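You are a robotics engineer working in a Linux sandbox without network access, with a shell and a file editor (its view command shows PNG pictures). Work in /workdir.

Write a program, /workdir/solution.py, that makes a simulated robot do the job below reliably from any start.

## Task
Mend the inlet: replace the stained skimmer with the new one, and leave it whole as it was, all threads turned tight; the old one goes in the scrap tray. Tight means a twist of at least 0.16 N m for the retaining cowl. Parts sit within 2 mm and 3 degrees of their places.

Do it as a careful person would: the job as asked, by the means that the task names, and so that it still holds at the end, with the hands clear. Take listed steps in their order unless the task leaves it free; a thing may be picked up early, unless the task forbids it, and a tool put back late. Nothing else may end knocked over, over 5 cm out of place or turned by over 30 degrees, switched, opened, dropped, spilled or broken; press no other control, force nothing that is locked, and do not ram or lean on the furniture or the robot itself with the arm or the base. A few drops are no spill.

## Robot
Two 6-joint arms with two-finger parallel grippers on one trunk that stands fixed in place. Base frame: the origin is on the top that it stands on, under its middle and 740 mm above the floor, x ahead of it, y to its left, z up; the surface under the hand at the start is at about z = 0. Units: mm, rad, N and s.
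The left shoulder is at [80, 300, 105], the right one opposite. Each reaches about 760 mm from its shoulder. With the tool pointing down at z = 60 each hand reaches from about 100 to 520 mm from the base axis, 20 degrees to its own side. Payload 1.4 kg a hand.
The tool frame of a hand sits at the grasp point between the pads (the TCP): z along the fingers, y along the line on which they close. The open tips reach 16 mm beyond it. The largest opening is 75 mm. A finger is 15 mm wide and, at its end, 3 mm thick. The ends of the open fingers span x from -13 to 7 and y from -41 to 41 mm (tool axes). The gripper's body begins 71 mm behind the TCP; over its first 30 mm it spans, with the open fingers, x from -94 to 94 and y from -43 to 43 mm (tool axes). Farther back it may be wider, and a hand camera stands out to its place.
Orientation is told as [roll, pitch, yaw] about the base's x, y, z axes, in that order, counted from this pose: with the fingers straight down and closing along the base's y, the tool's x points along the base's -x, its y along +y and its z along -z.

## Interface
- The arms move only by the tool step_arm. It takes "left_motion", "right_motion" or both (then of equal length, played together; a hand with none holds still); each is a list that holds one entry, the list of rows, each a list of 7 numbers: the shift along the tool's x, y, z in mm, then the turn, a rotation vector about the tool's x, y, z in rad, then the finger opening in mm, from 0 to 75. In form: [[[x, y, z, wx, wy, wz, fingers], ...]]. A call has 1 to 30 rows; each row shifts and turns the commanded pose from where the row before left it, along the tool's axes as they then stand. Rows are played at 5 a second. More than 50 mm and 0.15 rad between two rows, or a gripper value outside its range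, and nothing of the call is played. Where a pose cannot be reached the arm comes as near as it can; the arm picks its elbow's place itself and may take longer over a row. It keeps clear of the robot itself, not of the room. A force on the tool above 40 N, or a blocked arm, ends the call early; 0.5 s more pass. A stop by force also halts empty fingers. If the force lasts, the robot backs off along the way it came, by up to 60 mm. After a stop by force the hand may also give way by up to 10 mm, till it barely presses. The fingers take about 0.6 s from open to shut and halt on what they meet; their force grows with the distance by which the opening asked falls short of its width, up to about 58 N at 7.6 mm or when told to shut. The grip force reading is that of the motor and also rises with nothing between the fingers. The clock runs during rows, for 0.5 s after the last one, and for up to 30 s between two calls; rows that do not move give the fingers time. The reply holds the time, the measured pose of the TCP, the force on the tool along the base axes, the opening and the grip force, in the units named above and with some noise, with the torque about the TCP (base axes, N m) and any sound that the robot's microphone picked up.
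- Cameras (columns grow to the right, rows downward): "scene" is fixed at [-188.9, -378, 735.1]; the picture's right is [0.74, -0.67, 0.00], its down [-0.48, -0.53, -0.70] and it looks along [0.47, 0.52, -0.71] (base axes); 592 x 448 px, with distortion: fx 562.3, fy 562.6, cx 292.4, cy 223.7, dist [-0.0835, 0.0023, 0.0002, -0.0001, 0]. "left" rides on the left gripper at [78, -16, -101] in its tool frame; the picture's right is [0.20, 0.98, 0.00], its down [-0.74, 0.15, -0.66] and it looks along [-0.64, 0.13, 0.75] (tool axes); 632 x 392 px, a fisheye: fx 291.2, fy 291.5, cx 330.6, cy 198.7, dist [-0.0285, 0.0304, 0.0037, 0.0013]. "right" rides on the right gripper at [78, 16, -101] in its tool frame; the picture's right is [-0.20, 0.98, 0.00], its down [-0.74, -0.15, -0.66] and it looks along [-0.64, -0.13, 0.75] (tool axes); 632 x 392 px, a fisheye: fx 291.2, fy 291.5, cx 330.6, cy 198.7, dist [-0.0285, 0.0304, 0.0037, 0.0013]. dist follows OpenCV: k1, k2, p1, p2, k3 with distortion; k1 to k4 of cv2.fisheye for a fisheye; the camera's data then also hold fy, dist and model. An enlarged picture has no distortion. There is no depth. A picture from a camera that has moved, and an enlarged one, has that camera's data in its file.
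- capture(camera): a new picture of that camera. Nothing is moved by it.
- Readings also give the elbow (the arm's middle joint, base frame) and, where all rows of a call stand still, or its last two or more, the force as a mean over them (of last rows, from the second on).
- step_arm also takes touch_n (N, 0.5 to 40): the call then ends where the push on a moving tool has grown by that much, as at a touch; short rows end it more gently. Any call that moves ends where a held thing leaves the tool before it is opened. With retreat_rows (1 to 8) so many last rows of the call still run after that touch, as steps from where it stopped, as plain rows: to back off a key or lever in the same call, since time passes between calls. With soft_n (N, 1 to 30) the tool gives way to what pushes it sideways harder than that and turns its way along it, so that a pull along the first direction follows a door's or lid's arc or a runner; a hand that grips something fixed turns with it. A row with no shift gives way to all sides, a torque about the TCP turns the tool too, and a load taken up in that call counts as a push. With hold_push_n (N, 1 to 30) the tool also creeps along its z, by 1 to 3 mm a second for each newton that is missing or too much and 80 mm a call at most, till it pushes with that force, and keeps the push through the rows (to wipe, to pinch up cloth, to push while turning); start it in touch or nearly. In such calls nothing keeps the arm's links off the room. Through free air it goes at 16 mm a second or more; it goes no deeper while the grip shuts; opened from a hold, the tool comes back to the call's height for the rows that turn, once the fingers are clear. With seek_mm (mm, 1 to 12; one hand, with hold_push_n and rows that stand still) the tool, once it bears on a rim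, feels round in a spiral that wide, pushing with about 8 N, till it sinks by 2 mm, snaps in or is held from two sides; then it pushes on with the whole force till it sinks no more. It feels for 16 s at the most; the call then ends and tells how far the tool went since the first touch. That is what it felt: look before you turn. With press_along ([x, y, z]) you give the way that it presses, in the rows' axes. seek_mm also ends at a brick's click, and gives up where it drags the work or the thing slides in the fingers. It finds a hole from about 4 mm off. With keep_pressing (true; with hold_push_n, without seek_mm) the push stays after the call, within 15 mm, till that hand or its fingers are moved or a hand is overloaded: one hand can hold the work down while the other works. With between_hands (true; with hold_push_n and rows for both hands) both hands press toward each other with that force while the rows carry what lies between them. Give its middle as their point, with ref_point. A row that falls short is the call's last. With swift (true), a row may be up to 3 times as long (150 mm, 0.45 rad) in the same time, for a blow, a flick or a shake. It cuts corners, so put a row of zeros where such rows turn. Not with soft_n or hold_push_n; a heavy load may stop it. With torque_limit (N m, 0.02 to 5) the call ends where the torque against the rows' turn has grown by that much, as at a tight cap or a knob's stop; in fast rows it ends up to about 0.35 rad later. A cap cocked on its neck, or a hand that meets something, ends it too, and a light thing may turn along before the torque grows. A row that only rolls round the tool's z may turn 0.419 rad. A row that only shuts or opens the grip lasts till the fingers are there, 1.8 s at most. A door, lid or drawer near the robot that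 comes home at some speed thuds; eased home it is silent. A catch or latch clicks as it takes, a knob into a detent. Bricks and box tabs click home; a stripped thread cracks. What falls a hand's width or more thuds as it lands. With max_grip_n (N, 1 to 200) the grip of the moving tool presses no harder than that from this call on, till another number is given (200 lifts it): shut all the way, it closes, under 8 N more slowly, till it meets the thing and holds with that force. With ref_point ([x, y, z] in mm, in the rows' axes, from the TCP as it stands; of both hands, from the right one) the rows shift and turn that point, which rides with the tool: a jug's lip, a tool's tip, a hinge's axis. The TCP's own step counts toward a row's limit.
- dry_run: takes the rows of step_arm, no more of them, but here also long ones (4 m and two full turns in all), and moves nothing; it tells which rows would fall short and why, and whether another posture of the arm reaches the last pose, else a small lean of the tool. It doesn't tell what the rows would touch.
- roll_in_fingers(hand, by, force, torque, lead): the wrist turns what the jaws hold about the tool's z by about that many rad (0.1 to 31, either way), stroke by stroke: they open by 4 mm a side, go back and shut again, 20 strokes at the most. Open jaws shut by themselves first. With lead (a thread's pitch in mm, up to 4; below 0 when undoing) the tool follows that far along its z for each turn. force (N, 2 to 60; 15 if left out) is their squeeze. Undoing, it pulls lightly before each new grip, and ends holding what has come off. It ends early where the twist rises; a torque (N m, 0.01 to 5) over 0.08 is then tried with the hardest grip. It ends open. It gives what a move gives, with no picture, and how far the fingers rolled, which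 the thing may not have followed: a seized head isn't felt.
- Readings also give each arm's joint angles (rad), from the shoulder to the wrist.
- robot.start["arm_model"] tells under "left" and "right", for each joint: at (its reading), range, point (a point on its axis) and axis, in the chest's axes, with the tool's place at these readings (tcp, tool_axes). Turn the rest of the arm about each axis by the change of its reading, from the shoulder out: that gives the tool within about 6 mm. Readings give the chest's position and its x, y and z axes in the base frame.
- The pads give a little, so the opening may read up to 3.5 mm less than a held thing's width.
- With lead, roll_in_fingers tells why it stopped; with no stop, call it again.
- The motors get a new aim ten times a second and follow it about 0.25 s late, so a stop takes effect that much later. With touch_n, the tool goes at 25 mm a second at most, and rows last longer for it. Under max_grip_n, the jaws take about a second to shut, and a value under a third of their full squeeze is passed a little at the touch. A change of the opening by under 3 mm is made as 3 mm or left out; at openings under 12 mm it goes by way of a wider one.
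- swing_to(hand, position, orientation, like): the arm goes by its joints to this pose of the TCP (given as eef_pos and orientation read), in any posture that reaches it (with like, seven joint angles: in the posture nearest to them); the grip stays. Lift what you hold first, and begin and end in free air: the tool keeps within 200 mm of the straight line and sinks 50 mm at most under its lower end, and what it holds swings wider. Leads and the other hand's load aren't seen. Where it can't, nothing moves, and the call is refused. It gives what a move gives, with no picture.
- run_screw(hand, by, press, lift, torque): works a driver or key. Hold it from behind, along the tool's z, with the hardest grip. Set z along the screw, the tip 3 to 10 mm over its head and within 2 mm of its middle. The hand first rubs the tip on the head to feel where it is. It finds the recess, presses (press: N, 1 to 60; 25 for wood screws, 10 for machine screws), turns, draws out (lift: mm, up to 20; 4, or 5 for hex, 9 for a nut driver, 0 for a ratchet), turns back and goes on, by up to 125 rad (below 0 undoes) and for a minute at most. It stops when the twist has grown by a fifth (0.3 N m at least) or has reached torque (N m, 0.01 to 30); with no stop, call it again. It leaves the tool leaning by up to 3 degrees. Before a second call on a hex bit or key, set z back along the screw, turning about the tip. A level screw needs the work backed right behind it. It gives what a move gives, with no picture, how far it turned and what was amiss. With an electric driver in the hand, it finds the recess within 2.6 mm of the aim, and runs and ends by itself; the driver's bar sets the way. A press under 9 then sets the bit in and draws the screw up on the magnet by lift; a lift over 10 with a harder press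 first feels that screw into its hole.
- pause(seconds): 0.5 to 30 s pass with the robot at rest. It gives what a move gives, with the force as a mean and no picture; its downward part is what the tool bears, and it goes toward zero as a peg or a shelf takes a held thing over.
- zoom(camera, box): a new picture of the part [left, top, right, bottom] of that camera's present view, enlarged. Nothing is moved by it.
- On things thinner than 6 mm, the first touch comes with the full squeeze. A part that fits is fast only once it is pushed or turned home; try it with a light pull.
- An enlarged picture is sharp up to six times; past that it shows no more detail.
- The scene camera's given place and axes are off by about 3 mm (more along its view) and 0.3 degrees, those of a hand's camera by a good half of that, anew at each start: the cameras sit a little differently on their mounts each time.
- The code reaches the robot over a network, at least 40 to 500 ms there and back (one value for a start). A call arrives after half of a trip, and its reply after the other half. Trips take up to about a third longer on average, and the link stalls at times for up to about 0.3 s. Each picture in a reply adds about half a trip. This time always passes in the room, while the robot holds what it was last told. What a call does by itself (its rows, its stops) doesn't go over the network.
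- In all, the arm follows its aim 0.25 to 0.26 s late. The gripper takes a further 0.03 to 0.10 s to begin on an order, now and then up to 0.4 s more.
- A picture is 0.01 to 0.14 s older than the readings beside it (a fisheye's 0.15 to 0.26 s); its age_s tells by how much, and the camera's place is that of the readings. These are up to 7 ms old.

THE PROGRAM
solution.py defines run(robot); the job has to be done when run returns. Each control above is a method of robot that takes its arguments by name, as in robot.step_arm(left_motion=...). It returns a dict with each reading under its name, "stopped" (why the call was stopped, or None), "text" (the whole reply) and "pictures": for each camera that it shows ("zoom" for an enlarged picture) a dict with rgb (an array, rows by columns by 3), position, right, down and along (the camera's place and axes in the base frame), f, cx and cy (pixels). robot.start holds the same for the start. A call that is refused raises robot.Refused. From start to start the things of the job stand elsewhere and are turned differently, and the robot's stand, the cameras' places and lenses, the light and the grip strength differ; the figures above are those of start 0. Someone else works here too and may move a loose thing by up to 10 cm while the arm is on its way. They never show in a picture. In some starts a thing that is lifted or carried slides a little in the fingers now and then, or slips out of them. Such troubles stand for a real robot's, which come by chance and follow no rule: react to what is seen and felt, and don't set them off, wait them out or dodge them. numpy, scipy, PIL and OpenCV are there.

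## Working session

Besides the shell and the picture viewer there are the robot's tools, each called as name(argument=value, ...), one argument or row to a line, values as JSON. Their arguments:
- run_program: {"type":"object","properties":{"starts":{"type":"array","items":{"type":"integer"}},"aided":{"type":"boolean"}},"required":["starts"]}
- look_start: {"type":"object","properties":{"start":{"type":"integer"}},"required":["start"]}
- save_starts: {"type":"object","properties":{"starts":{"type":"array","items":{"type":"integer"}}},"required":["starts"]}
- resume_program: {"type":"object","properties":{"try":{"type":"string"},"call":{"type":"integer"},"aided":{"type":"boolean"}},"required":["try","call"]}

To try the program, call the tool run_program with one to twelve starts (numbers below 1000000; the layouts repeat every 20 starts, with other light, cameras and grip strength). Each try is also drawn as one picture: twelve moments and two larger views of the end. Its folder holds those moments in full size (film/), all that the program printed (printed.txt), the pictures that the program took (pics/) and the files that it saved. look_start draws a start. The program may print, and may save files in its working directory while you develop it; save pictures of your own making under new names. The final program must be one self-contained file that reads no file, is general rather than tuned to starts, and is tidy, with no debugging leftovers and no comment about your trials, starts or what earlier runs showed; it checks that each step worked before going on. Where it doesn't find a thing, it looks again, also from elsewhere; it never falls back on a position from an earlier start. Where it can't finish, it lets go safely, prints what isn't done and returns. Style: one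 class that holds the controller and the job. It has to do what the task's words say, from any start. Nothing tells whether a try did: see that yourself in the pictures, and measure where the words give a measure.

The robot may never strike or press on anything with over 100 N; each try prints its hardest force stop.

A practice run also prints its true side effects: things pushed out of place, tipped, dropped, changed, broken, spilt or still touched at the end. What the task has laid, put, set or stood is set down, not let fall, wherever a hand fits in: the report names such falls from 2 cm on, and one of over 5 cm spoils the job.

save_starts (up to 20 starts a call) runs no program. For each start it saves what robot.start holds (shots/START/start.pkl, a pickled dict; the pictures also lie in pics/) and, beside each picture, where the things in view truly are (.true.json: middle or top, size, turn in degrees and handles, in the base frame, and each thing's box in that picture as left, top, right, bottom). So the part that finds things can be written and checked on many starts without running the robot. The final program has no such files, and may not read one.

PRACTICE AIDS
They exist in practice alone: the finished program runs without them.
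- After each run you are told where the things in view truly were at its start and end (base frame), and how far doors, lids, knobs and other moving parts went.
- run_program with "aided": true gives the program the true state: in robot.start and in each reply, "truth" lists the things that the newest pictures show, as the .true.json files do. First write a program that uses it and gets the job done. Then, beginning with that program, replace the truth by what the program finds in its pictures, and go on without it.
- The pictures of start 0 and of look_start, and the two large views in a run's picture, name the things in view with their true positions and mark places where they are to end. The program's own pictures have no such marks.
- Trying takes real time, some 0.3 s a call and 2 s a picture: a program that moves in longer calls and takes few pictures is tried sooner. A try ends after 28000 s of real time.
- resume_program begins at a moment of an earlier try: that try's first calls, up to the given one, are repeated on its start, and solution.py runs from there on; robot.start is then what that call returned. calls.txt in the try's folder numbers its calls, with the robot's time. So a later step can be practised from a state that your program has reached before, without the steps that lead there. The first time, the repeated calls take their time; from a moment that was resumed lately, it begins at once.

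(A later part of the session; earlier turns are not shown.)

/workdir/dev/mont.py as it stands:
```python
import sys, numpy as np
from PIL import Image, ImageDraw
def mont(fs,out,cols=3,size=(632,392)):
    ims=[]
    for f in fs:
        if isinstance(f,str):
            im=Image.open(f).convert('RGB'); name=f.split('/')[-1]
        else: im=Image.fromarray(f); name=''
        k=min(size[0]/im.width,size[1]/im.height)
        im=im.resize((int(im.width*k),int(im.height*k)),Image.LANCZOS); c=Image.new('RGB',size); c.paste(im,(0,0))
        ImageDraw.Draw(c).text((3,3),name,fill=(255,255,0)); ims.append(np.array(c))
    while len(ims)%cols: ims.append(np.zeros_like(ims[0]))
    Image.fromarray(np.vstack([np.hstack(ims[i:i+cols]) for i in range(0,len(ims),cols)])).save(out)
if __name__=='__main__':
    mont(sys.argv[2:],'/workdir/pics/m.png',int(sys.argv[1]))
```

```bash
cd /workdir/dev; grep -v "  \. \|fit inlet blo ok" ../runs/016_start0/dev.txt | cut -c1-170 | head -150
```

```text
#0 t0 > find_inlet
#3 t6   scan scrap tray 0.76 [[272.0, -166.0, 0.0], [380.0, -160.0, 0.0]]
#4 t6   fit scrap tra ok 1.00/64 [ 268.4 -166.8    2.2] d [-3.6 -0.8  2.2] tilt 0.1 yaw 80.2 true [274.0, -166.0] 0.0 0 -98.0
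#5 t9 > calibrate left
#8 t14   learn 0.0 [-0.   0.1  0.1  0.2  1.2  0.   0.   0.   0. ] [288.52 -10.81]
#10 t18   learn 0.7 [ 0.  -0.8  0.3  0.5  1.2  1.1  0.1  0.1  0. ] [288.35  -9.03]
#12 t20   learn 0.9 [-0.  -0.8  0.4  0.4  1.2  0.9  0.1  0.1  0. ] [288.03  -8.92]
#14 t23   learn 1.0 [ 0.  -1.2  0.6  0.3  1.2  1.6  0.1  0.1 -0. ] [286.91  -6.95]
#16 t29   learn 1.2 [-0.  -1.6  0.6  0.3  1.2  1.5  0.1  0.1  0.1] [286.58  -7.14]
#18 t35   scan spares tray 0.51 [[259.0, 162.0, 0.0], [295.0, 270.0, 0.0]]
#19 t35   fit spares tr ok 0.81/78 [254.2 169.4   1.1] d [-4.4  7.5  1.1] tilt 0.0 yaw 99.9 true [260.0, 166.0] 0.0 0 -81.0
#19 t35 > unscrew_cowl left
#19 t35 > straddle left retaining cowl -2.65
#27 t49 > turn_cowl 3.44 0.13
#28 t55 < turn_cowl 3.42618455454102
#28 t55 > cowl_rise left
#30 t55   fit retaining ok 0.83/70 [287.   -6.3  35.4] d [ 0.3  0.4 -0. ] tilt 0.2 yaw 0.7 true [290.0, -10.0] 36.0 0 105.0
#30 t55 < cowl_rise -0.025177791111758552
#36 t69 > turn_cowl 3.44 0.13
#37 t76 < turn_cowl 3.440735508666064
#37 t76 > cowl_rise left
#39 t76   fit retaining ok 0.85/73 [286.9  -5.9  36.9] d [0.3 0.5 0.8] tilt 0.2 yaw 0.6 true [290.0, -10.0] 37.0 0 -58.0
#39 t76 < cowl_rise 0.7631516613960372
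#45 t89 > turn_cowl 3.44 0.13
#46 t96 < turn_cowl 3.429995237209935
#46 t96 > cowl_rise left
#48 t96   fit retaining ok 0.92/81 [286.3  -6.7  37.2] d [0.2 0.6 0.8] tilt 0.3 yaw 0.5 true [290.0, -10.0] 38.0 0 140.0
#48 t96 < cowl_rise 1.5692462597793693
#54 t109 > turn_cowl 3.44 0.13
#55 t116 < turn_cowl 3.4318316712440837
#55 t116 > cowl_rise left
#57 t116   fit retaining ok 0.90/80 [286.5  -6.2  37.9] d [0.3 0.6 0.8] tilt 0.2 yaw 0.6 true [290.0, -10.0] 39.0 0 -24.0
#57 t116 < cowl_rise 2.3914509498054883
#63 t130 > turn_cowl 3.44 0.13
#64 t136 < turn_cowl 3.432662661469636
#64 t136 > cowl_rise left
#66 t136   fit retaining ok 0.92/81 [286.1  -6.6  39.1] d [0.3 0.6 0.8] tilt 0.3 yaw 0.5 true [290.0, -10.0] 40.0 0 171.0
#66 t136 < cowl_rise 3.222900178508482
#75 t153 > turn_cowl 3.44 0.13
#76 t159 < turn_cowl 3.428243946536679
#78 t162 > cowl_rise left
#80 t162   fit retaining ok 0.94/81 [287.9  -6.4  43.9] d [1.4 0.1 5.3] tilt 0.3 yaw 0.5 true [291.0, -10.0] 45.0 0 9.0
#80 t162 < cowl_rise 8.51881158282481
#81 t162   fit retaining ok 0.94/82 [287.9  -6.3  43.8] d [ 0.5  0.8 -0.2] tilt 0.4 yaw 44.5 true [291.0, -10.0] 45.0 0 9.0
#81 t162 > raise_off retaining cowl
#83 t165   fit retaining ok 0.94/81 [287.8  -7.   51.5] d [ 0.1  0.1 -0. ] tilt 0.2 yaw 44.4 true [291.0, -10.0] 52.0 1 9.0
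#86 t172 > put_aside left retaining cowl
#86 t172 > free_place left retaining cowl
#86 t172 < free_place [163.4   14.99   0.  ]
#86 t172 > set_down retaining cowl [163.4   14.99   0.  ]
#89 t178   fit retaining ok 0.94/81 [163.2  14.   13. ] d [-0.  -0.1  0. ] tilt 0.3 yaw 0.1 true [167.0, 12.0] 12.0 0 -36.0
#94 t186   fit retaining ok 0.94/97 [163.2  14.6   1. ] d [0.6 0.2 0.8] tilt 0.3 yaw -0.0 true [166.0, 12.0] 0.0 0 -35.0
#95 t188 > put_aside left stack of rings and cones
#95 t188 > straddle left stack of rings and cones
#112 t208 > raise_off stack of rings and cones
#115 t212   fit stack of  ok 0.68/79 [288.1  -7.5  55.6] d [ 2.1  0.4 -3.4] tilt 1.3 yaw -3.5 true [290.0, -10.0] 59.0 0 -90.0
#116 t214 > free_place left stack of rings and cones
#116 t214 < free_place [140.09 -73.27   0.  ]
#116 t214 > set_down stack of rings and cones [140.09 -73.27   0.  ]
#118 t219   fit stack of  ok 0.61/71 [140.7 -73.9  11.4] d [ 0.6  0.1 -1.3] tilt 0.1 yaw -7.4 true [142.0, -76.0] 14.0 2 -94.0
#123 t227   fit stack of  ok 0.67/85 [138.6 -73.5   2. ] d [-1.8 -0.1  5.2] tilt 0.8 yaw -0.0 true [141.0, -75.0] 0.0 0 -94.0
#124 t230 > hand_over_to_right
#126 t236 > calibrate right
#129 t240   learn 0.1 [ 0.  -0.  -0.1 -1.7  1.7 -0.  -0.  -0.  -0. ] [302.19 -14.85]
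#131 t243   learn 0.4 [-0.  -0.3  0.1 -1.6  1.6 -1.9 -0.   0.  -0. ] [297.97 -14.62]
#133 t246   learn 1.2 [ 0.  -0.4 -0.  -1.7  1.8 -0.8  0.   0.   0. ] [300.63 -14.92]
#135 t249   learn 1.3 [-0.  -0.7  0.1 -2.   1.7 -2.5  0.   0.   0.1] [298.51 -14.99]
#135 t249 > scrap_skimmer right
#135 t249 > straddle right stained skimmer
#142 t257 > raise_off stained skimmer
#144 t259   fit stained s ok 0.79/119 [300.4 -14.4  50. ] d [ 0.9  0.1 -0.2] tilt 0.3 yaw 20.0 true [291.0, -9.0] 50.0 0 -90.0
#147 t265   fit scrap tra ok 0.90/46 [ 282.1 -172.     0.1] d [13.7 -5.3 -2. ] tilt 0.0 yaw 82.6 true [274.0, -166.0] 0.0 0 -98.0
#147 t265 > set_down stained skimmer [ 282.13 -172.01    4.12]
#149 t267   fit stained s ok 0.75/113 [ 283.  -172.6   18.4] d [-0.2  0.   0.2] tilt 0.3 yaw -10.2 true [275.0, -166.0] 20.0 0 -120.0
#154 t275   fit stained s ok 0.69/111 [ 282.4 -171.5    2.7] d [ 0.3 -0.3  0.1] tilt 0.2 yaw 0.0 true [274.0, -166.0] 4.0 0 -120.0
#156 t277   fit scrap tra ok 0.90/47 [ 281.  -171.4   -0.1] d [-1.1  0.7 -0.3] tilt 0.0 yaw 82.8 true [274.0, -166.0] 0.0 0 -98.0
#156 t277 > hand_over_to_left
#159 t284 > fit_part left new skimmer
#159 t284 > straddle left new skimmer
#160 t284   fit spares tr ok 0.73/62 [254.3 169.4   0.4] d [ 0.1  0.1 -0.7] tilt 0.0 yaw 99.6 true [260.0, 166.0] 0.0 0 -81.0
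#161 t284   scan new skimmer 0.75 [[259.0, 187.0, 4.0], [296.0, 189.0, 0.0], [304.0, 155.0, 4.0]]
#162 t284   fit new skimm ok 0.86/138 [260.7 188.    2.1] d [ 1.5  1.  -1.9] tilt 0.3 yaw -0.0 true [265.0, 184.0] 4.0 0 -12.0
#165 t292   fit new skimm ok 0.84/135 [259.5 186.    2.8] d [-1.1 -2.1  0.7] tilt 0.4 yaw 0.0 true [265.0, 184.0] 4.0 0 -12.0
#167 t294   fit new skimm ok 0.77/124 [258.9 185.4   3.5] d [-0.6 -0.5  0.7] tilt 0.4 yaw 0.0 true [265.0, 184.0] 4.0 0 -12.0
#169 t295   fit new skimm ok 0.75/120 [259.2 185.8   3.5] d [ 0.3  0.4 -0. ] tilt 0.4 yaw 0.0 true [265.0, 184.0] 4.0 0 -12.0
#170 t298 > raise_off new skimmer
#172 t300   fit new skimm ok 0.74/112 [259.6 185.8   9.5] d [ 0.6 -0.7  0.2] tilt 0.5 yaw -129.2 true [265.0, 184.0] 10.0 0 -12.0
#172 t300 > seat new skimmer 44.0
#175 t306   fit new skimm ok 0.69/105 [299.  -15.1  56.7] d [-0.   0.   0.2] tilt 0.4 yaw -133.1 true [304.0, -17.0] 57.0 1 -15.0
#180 t311   fit new skimm ok 0.75/114 [285.4  -7.4  50.1] d [-0.  -0.  -0.1] tilt 0.1 yaw -132.7 true [289.0, -10.0] 50.0 0 -15.0
#183 t313   fit new skimm ok 0.77/118 [286.7  -7.3  50. ] d [0.1 0.  0.1] tilt 0.1 yaw -133.2 true [290.0, -10.0] 50.0 0 -16.0
#187 t318   fit new skimm ok 0.69/105 [287.4  -6.7  43. ] d [-0.2  0.   0.1] tilt 0.2 yaw -133.2 true [290.0, -10.0] 44.0 0 -16.0
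#190 t321   fit new skimm ok 0.71/113 [286.8  -7.2  43.4] d [ 0.1 -0.2 -0.5] tilt 0.2 yaw 0.6 true [290.0, -10.0] 44.0 0 -16.0
#191 t323 > fit_part left stack of rings and cones
#191 t323 > straddle left stack of rings and cones
#195 t328   fit stack of  ok 0.74/93 [139.7 -74.    1.6] d [ 1.2 -0.5 -0.5] tilt 0.4 yaw -0.0 true [141.0, -75.0] 0.0 0 -94.0
#197 t331   fit stack of  ok 0.55/69 [138.5 -74.2   1.4] d [-1.3 -0.3 -0.2] tilt 0.5 yaw -0.0 true [141.0, -75.0] 0.0 0 -94.0
#203 t337   fit stack of  ok 0.55/69 [137.7 -74.1   1.2] d [-0.8  0.1 -0.2] tilt 0.2 yaw -0.0 true [141.0, -75.0] 0.0 0 -94.0
#204 t340 > raise_off stack of rings and cones
#207 t343   fit stack of  ok 0.65/73 [138.9 -75.7   7.5] d [ 0.4 -1.  -0.6] tilt 1.1 yaw -138.1 true [142.0, -76.0] 0.0 0 -94.0
#207 t343 > seat stack of rings and cones 53.0
#210 t348   fit stack of  ok 0.49/57 [286.1  -8.1  69. ] d [-1.1 -1.7 -5. ] tilt 1.7 yaw -133.9 true [145.0, -78.0] 0.0 0 -97.0
#214 t351   fit stack of  ok 0.47/54 [286.3  -7.9  65.5] d [-0.4 -1.2 -4.5] tilt 3.0 yaw -133.7 true [145.0, -78.0] 0.0 0 -97.0
#220 t356   fit stack of  ok 0.49/57 [287.8  -5.2  63.1] d [0.6 1.4 2.5] tilt 0.9 yaw -133.9 true [145.0, -78.0] 0.0 0 -97.0
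#224 t359   fit stack of  ok 0.58/67 [285.4  -8.1  55.4] d [-0.8 -1.1 -2.6] tilt 1.1 yaw -133.6 true [145.0, -78.0] 0.0 0 -97.0
#228 t363   fit stack of  ok 0.48/56 [286.3  -7.8  42.6] d [0.2 0.7 2.4] tilt 1.6 yaw -133.9 true [145.0, -78.0] 0.0 0 -97.0
#231 t367   fit stack of  FAIL 0.12/15 [287.6 -14.6  52.4] d [ 1.3 -7.2 -0.5] tilt 1.6 yaw 0.6 true [145.0, -78.0] 0.0 0 -97.0
#231 t367   fit stack of  FAIL 0.17/20 [282.1  -8.4  42.6] d [ -4.2  -1.  -10.3] tilt 12.3 yaw 1.1 true [145.0, -78.0] 0.0 0 -97.0
#232 t370   NOTE ['heard: thud']
#232 t370 !! fit_part RuntimeError('the stack of rings and cones does not sit in its place')
#232 t370 > fit_part left stack of rings and cones
#232 t370 > straddle left stack of rings and cones
#235 t372   fit stack of  FAIL 0.24/30 [288.7  -3.7  39.8] d [ 2.4  4.1 -2.8] tilt 0.4 yaw -0.0 true [145.0, -78.0] 0.0 0 -97.0
#236 t372   scan stack of rings and cones 0.57 [[309.0, 58.0, 0.0], [288.0, -6.0, 32.0], [414.0, -99.0, 0.0]]
#237 t372   fit stack of  FAIL 0.00/0 [308.2  58.   -8. ] d [-0.5  0.2 -8. ] tilt 0.0 yaw -0.0
#238 t372   fit stack of  FAIL 0.25/31 [287.6  -5.9  30.4] d [-0.3  0.3 -1.6] tilt 0.7 yaw 0.0
#239 t372   fit stack of  FAIL 0.11/15 [ 417.5 -102.5   -7.1] d [ 3.2 -3.5 -7.1] tilt 0.7 yaw 0.0
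#241 t379   scan stack of rings and cones 0.45 [[286.0, -6.0, 32.0], [315.0, 64.0, 0.0], [329.0, -126.0, 4.0]]
#242 t379   fit stack of  FAIL 0.20/24 [285.2  -7.5  30.5] d [-1.1 -1.2 -1.5] tilt 0.5 yaw 0.0 true [145.0, -78.0] 0.0 0 -97.0
#243 t379   fit stack of  FAIL 0.14/20 [316.9  68.9  -3.7] d [ 1.8  4.7 -3.7] tilt 0.4 yaw 0.0 true [145.0, -78.0] 0.0 0 -97.0
#244 t379   fit stack of  FAIL 0.17/23 [ 333.  -128.9   -3. ] d [ 3.5 -2.7 -7. ] tilt 0.5 yaw -0.0 true [145.0, -78.0] 0.0 0 -97.0
#246 t383   scan stack of rings and cones 0.55 [[174.0, 39.0, 0.0], [312.0, 58.0, 0.0], [241.0, -110.0, 0.0]]
#247 t383   fit stack of  FAIL 0.00/0 [182.5  31.5  -7. ] d [ 8.2 -7.1 -7. ] tilt 0.0 yaw -0.0 true [145.0, -78.0] 0.0 0 -97.0
#248 t383   fit stack of  FAIL 0.18/25 [311.3  63.1  -2.4] d [-0.6  5.3 -2.4] tilt 0.5 yaw 0.0 true [145.0, -78.0] 0.0 0 -97.0
#249 t383   fit stack of  FAIL 0.17/24 [ 242.3 -114.    -5.3] d [ 0.8 -3.8 -5.3] tilt 0.4 yaw 0.0 true [145.0, -78.0] 0.0 0 -97.0
#251 t387   scan stack of rings and cones 0.46 [[157.0, 56.0, 0.0], [165.0, -8.0, 0.0], [278.0, -16.0, 32.0]]
#252 t387   fit stack of  FAIL 0.25/35 [157.2  53.9   8.4] d [ 0.5 -2.3  8.4] tilt 0.8 yaw 0.0 true [145.0, -78.0] 0.0 0 -97.0
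#253 t387   fit stack of  FAIL 0.09/12 [164.5  -7.4   0.9] d [-0.2  0.4  0.9] tilt 0.5 yaw -0.0 true [145.0, -78.0] 0.0 0 -97.0
#254 t387   fit stack of  FAIL 0.13/18 [280.7 -13.7  32.7] d [2.4 2.1 0.7] tilt 0.3 yaw -0.0 true [145.0, -78.0] 0.0 0 -97.0
#256 t391   scan stack of rings and cones 0.52 [[181.0, 26.0, 0.0], [272.0, -11.0, 32.0], [305.0, 58.0, 0.0]]
#257 t391   fit stack of  FAIL 0.27/34 [178.1  24.4   6.5] d [-2.6 -1.4  6.5] tilt 0.3 yaw -0.0 true [145.0, -78.0] 0.0 0 -97.0
#258 t391   fit stack of  FAIL 0.12/17 [272.1  -9.   35.7] d [0.2 2.1 3.7] tilt 0.6 yaw 0.0 true [145.0, -78.0] 0.0 0 -97.0
#259 t391   fit stack of  FAIL 0.16/23 [307.2  61.2  -1.2] d [ 1.7  3.4 -1.2] tilt 1.2 yaw -0.0 true [145.0, -78.0] 0.0 0 -97.0
#261 t395   scan stack of rings and cones 0.67 [[241.0, 27.0, 32.0], [317.0, 61.0, 0.0], [414.0, -97.0, 0.0]]
#262 t395   fit stack of  FAIL 0.00/0 [241.4  29.3  40.1] d [-0.1  1.9  8.1] tilt 0.0 yaw -0.0 true [145.0, -78.0] 0.0 0 -97.0
#263 t395   fit stack of  FAIL 0.18/23 [314.4  64.7   0.6] d [-2.3  3.7  0.6] tilt 0.7 yaw 0.0 true [145.0, -78.0] 0.0 0 -97.0
#264 t395   fit stack of  FAIL 0.09/13 [ 420.4 -100.2   -3.2] d [ 6.1 -2.8 -3.2] tilt 0.9 yaw 0.0 true [145.0, -78.0] 0.0 0 -97.0
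#266 t399   scan stack of rings and cones 0.63 [[272.0, -107.0, 0.0], [286.0, -17.0, 32.0], [176.0, -6.0, 0.0]]
#267 t399   fit stack of  FAIL 0.00/0 [ 270.6 -106.    -1.4] d [-1.3  1.  -1.4] tilt 0.0 yaw -0.0 true [145.0, -78.0] 0.0 0 -97.0
#268 t399   fit stack of  FAIL 0.22/29 [287.  -14.2  29. ] d [ 0.7  3.2 -3. ] tilt 0.3 yaw 0.0 true [145.0, -78.0] 0.0 0 -97.0
#269 t399   fit stack of  FAIL 0.13/18 [172.4  -1.8  -6.6] d [-3.5  4.4 -6.6] tilt 0.7 yaw -0.0 true [145.0, -78.0] 0.0 0 -97.0
#269 t399 !! straddle RuntimeError('the stack of rings and cones is not to be seen standing anywhere')
#269 t399 !! fit_part RuntimeError('the stack of rings and cones is not to be seen standing anywhere')
#269 t399 > fit_part left stack of rings and cones
#269 t399 > straddle left stack of rings and cones
#271 t403   fit stack of  FAIL 0.25/31 [285.1 -10.1  35.1] d [-1.2 -2.3 -7.5] tilt 0.7 yaw 0.0 true [145.0, -78.0] 0.0 0 -97.0
#272 t403   scan stack of rings and cones 0.56 [[241.0, -46.0, 32.0], [289.0, -9.0, 32.0], [155.0, 31.0, 0.0]]
#273 t403   fit stack of  FAIL 0.18/16 [248.8 -44.3  24.2] d [ 7.3  1.9 -7.8] tilt 0.6 yaw 0.0 true [145.0, -78.0] 0.0 0 -97.0
#274 t403   fit stack of  FAIL 0.21/26 [285.  -10.2  35. ] d [-4.5 -0.8  3. ] tilt 0.5 yaw 0.0 true [145.0, -78.0] 0.0 0 -97.0
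#275 t403   fit stack of  FAIL 0.33/46 [147.2  33.8  -4.8] d [-7.9  3.2 -4.8] tilt 0.4 yaw 0.0 true [145.0, -78.0] 0.0 0 -97.0
```

```bash
cd /workdir/dev; R=../runs/016_start0; awk -F'[# ]' '($2>=95 && $2<=123)||($2>=191 && $2<=210)' $R/dev.txt | cut -c1-175; python3 - <<'E'
import mont
R='/workdir/runs/016_start0/'
mont.mont([R+'s%04d.jpg'%n for n in (115,118,123,197,203,207,210,224)],'/workdir/pics/m.png',4,(400,500))
E
```

```text
#95 t188   . 9 rows  l [163.2  13.9  78.2] [-0.   0.3  0.1] F [0.4, -0.8, 0.8] 0.02 w 69.8 0.0 q1.15
#95 t188 > put_aside left stack of rings and cones
#95 t188 > straddle left stack of rings and cones
#96 t190   . 2 rows  l [163.   14.3  89.6] [-0.   0.3  0.1] F [0.5, 0.6, -1.3] 0.01 w 53.8 0.0 q1.19
#97 t192   . 8 rows  l [286.1  -7.1 138.2] [-1.  -1.2 -3.2] F [0.0, 1.3, -1.1] -0.01 w 53.8 0.1 q1.49
#98 t192   fit inlet blo ok 0.98/112 [287.5  -6.8  -0.9] d [ 0.9 -0.3 -0.3] tilt 0.1 yaw 0.6 true [290.0, -10.0] 0.0 0 -90.0
#99 t195   . 9 rows  l [287.2  -5.4  78.3] [ 0.3  0.1 -3.3] F [0.3, -0.4, 0.0] 0.0 w 53.8 0.0 q1.29
#100 t196   . 2 rows  l [286.9  -6.6  77.1] [ 0.3  0.1 -3.5] F [-1.5, 0.1, 0.3] 0.01 w 53.8 0.1 q1.28
#101 t196   fit inlet blo ok 0.97/72 [286.5  -7.1  -0.8] d [-0.9 -0.3  0.1] tilt 0.0 yaw 0.5 true [290.0, -10.0] 0.0 0 -90.0
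#102 t197   . 2 rows  l [286.8  -6.8  68.6] [-0.2  0.1 -3.4] F [0.5, -0.9, -0.2] 0.03 w 53.8 0.1 q1.24
#103 t198   . 2 rows  l [286.9  -7.8  70. ] [-0.3  0.  -3.5] F [-0.1, 0.7, -0.5] 0.0 w 53.8 0.1 q1.24
#104 t200   . 2 rows  l [286.3  -6.9  69. ] [-0.3  0.1 -3.5] F [-0.3, 0.3, 0.2] 0.0 w 53.8 0.1 q1.24
#105 t200   . 2 rows  l [287.2  -8.   70.3] [-0.  -0.2 -3.1] F [-1.5, 1.9, -0.5] 0.02 w 53.8 0.0 q1.25
#106 t202   . 2 rows  l [286.   -6.3  69.1] [ 0.2 -0.  -3.1] F [1.6, -1.8, 0.1] 0.0 w 53.8 0.0 q1.25
#107 t202   . 2 rows  l [287.   -7.4  70.5] [ 0.1 -0.1 -3.5] F [-0.3, 0.4, 0.3] 0.02 w 53.8 0.1 q1.25
#108 t202   fit inlet blo ok 0.95/70 [285.9  -7.5  -0.8] d [-0.6 -0.4  0. ] tilt 0.0 yaw 0.4 true [290.0, -10.0] 0.0 0 -90.0
#109 t204   . 2 rows  l [285.8  -7.1  68.9] [-0.1  0.2 -3.4] F [-0.3, -1.8, 0.5] 0.01 w 53.8 0.0 q1.25
#110 t205   . 2 rows  l [285.8  -7.1  68.9] [-0.1  0.2 -3.4] F [0.3, 0.0, 0.8] -0.01 w 53.8 0.1 q1.25
#111 t206   . 2 rows  l [285.3  -7.4  69.6] [-0.2  0.2 -3.4] F [-0.2, -1.2, -0.6] 0.02 w 53.8 0.0 q1.25
#112 t208   . 6 rows {'max_grip_n': 30.0} l [286.   -7.7  70.5] [ 0.1 -0.  -3.5] F [-0.1, 0.1, 0.7] 0.02 w 37.5 28.6 q1.25
#112 t208 > raise_off stack of rings and cones
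#113 t210   . 6 rows  l [286.2  -7.7  75.6] [ 0.1 -0.1 -3.4] F [-0.4, 0.4, -2.5] -0.03 w 37.5 28.7 q1.27
#114 t212   . 3 rows  l [286.1  -8.1  77.2] [ 0.1 -0.1 -3.5] F [-0.5, 0.2, -1.2] -0.01 w 37.5 28.4 q1.28
#115 t212   fit stack of  ok 0.68/79 [288.1  -7.5  55.6] d [ 2.1  0.4 -3.4] tilt 1.3 yaw -3.5 true [290.0, -10.0] 59.0 0 -90.0
#116 t214   . 6 rows  l [283.7  -7.6  94.1] [ 0.  -1.1 -3.8] F [0.3, -0.5, -1.6] 0.0 w 37.5 28.6 q1.32
#116 t214 > free_place left stack of rings and cones
#116 t214 < free_place [140.09 -73.27   0.  ]
#116 t214 > set_down stack of rings and cones [140.09 -73.27   0.  ]
#117 t219   . 19 rows  l [137.3 -74.4  34.3] [-0.1 -1.9 -7.4] F [-0.9, 1.7, -2.5] 0.01 w 37.5 28.5 q1.07
#118 t219   fit stack of  ok 0.61/71 [140.7 -73.9  11.4] d [ 0.6  0.1 -1.3] tilt 0.1 yaw -7.4 true [142.0, -76.0] 14.0 2 -94.0
#119 t220   . 4 rows  l [136.7 -73.2  27.6] [-0.2 -1.9 -7.4] F [-0.6, -1.1, -1.9] 0.01 w 37.5 28.3 q1.04
#120 t223   . 9 rows {'touch_n': 5.0} l [136.6 -73.3  21.3] [-0.1 -2.  -7.8] F [-0.4, 0.0, -1.2] -0.02 w 37.5 28.1 q1.02
#121 t225   . 6 rows {'hold_push_n': 5.0} l [137.  -73.7  19.6] [-0.2 -2.  -7.8] F [1.9, -1.8, 4.3] 0.02 w 37.5 28.7 q1.02
#122 t227   . 4 rows {'max_grip_n': 200.0} l [137.5 -73.6  19.9] [-0.2 -2.  -7.8] F [-0.2, 0.7, 0.1] -0.02 w 54.5 0.0 q1.02
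#123 t227   fit stack of  ok 0.67/85 [138.6 -73.5   2. ] d [-1.8 -0.1  5.2] tilt 0.8 yaw -0.0 true [141.0, -75.0] 0.0 0 -94.0
#191 t323   . 4 rows  l [287.4  -7.2  75.8] [  -0.1   -0.2 -133.3] F [-0.8, 1.5, -0.5] 0.04 w 54.1 0.1 q1.23
#191 t323 > fit_part left stack of rings and cones
#191 t323 > straddle left stack of rings and cones
#192 t324   . 3 rows  l [287.8  -6.9  90.6] [   0.    -0.2 -133.3] F [-0.6, 0.4, 0.6] 0.01 w 54.1 0.0 q1.29
#193 t327   . 10 rows  l [138.  -74.4  90.5] [  -0.1   -0.1 -138.3] F [-0.3, 1.1, -0.7] 0.01 w 54.1 0.1 q1.32
#194 t328   . 2 rows  l [138.8 -72.7  85.8] [  -0.3    0.1 -138.2] F [0.2, 0.0, -0.2] -0.04 w 54.1 0.1 q1.30
#195 t328   fit stack of  ok 0.74/93 [139.7 -74.    1.6] d [ 1.2 -0.5 -0.5] tilt 0.4 yaw -0.0 true [141.0, -75.0] 0.0 0 -94.0
#196 t331   . 9 rows  l [139.4 -74.4  28.1] [   0.2   -0.1 -138. ] F [-1.0, -0.4, 0.6] 0.01 w 54.1 0.1 q1.08
#197 t331   fit stack of  ok 0.55/69 [138.5 -74.2   1.4] d [-1.3 -0.3 -0.2] tilt 0.5 yaw -0.0 true [141.0, -75.0] 0.0 0 -94.0
#198 t333   . 3 rows  l [139.3 -73.7  18.5] [   0.1    0.3 -138.1] F [0.3, 0.6, -0.1] -0.01 w 54.1 0.0 q1.05
#199 t334   . 2 rows  l [138.9 -73.8  18.1] [   0.1    0.3 -138.5] F [0.0, -1.0, 1.0] 0.01 w 54.1 0.0 q1.05
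#200 t335   . 2 rows  l [139.1 -74.   18.2] [   0.    -0.  -138.1] F [-0.1, 0.6, -0.5] 0.0 w 54.1 0.0 q1.05
#201 t336   . 2 rows  l [138.1 -74.8  19.5] [   0.1   -0.  -138.3] F [0.5, 0.5, -0.9] 0.0 w 54.1 0.0 q1.05
#202 t337   . 2 rows  l [138.4 -74.2  18.8] [  -0.2   -0.1 -138.2] F [0.1, 1.8, -0.3] 0.0 w 54.1 0.1 q1.06
#203 t337   fit stack of  ok 0.55/69 [137.7 -74.1   1.2] d [-0.8  0.1 -0.2] tilt 0.2 yaw -0.0 true [141.0, -75.0] 0.0 0 -94.0
#204 t340   . 6 rows {'max_grip_n': 30.0} l [138.4 -73.9  18.3] [  -0.1   -0.1 -138.2] F [0.8, -0.4, 0.3] -0.02 w 36.9 27.9 q1.05
#204 t340 > raise_off stack of rings and cones
#205 t342   . 6 rows  l [137.9 -74.8  23.7] [  -0.1   -0.  -138.3] F [-0.4, -0.1, -1.7] 0.01 w 36.9 27.5 q1.07
#206 t343   . 3 rows  l [139.2 -74.5  25.2] [  -0.1   -0.1 -138.1] F [-0.2, 0.5, -1.7] 0.0 w 36.9 28.5 q1.08
#207 t343   fit stack of  ok 0.65/73 [138.9 -75.7   7.5] d [ 0.4 -1.  -0.6] tilt 1.1 yaw -138.1 true [142.0, -76.0] 0.0 0 -94.0
#207 t343 > seat stack of rings and cones 53.0
#208 t348   . 19 rows  l [287.7  -5.1  91.8] [  -0.6   -1.  -133.9] F [-0.8, -0.2, -2.1] 0.0 w 36.9 27.7 q1.30
#209 t348   fit inlet blo ok 0.99/92 [287.2  -6.9   0.5] d [0.5 0.2 0.6] tilt 0.1 yaw 0.6 true [290.0, -10.0] 0.0 0 -90.0
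#210 t348   fit stack of  ok 0.49/57 [286.1  -8.1  69. ] d [-1.1 -1.7 -5. ] tilt 1.7 yaw -133.9 true [145.0, -78.0] 0.0 0 -97.0
```

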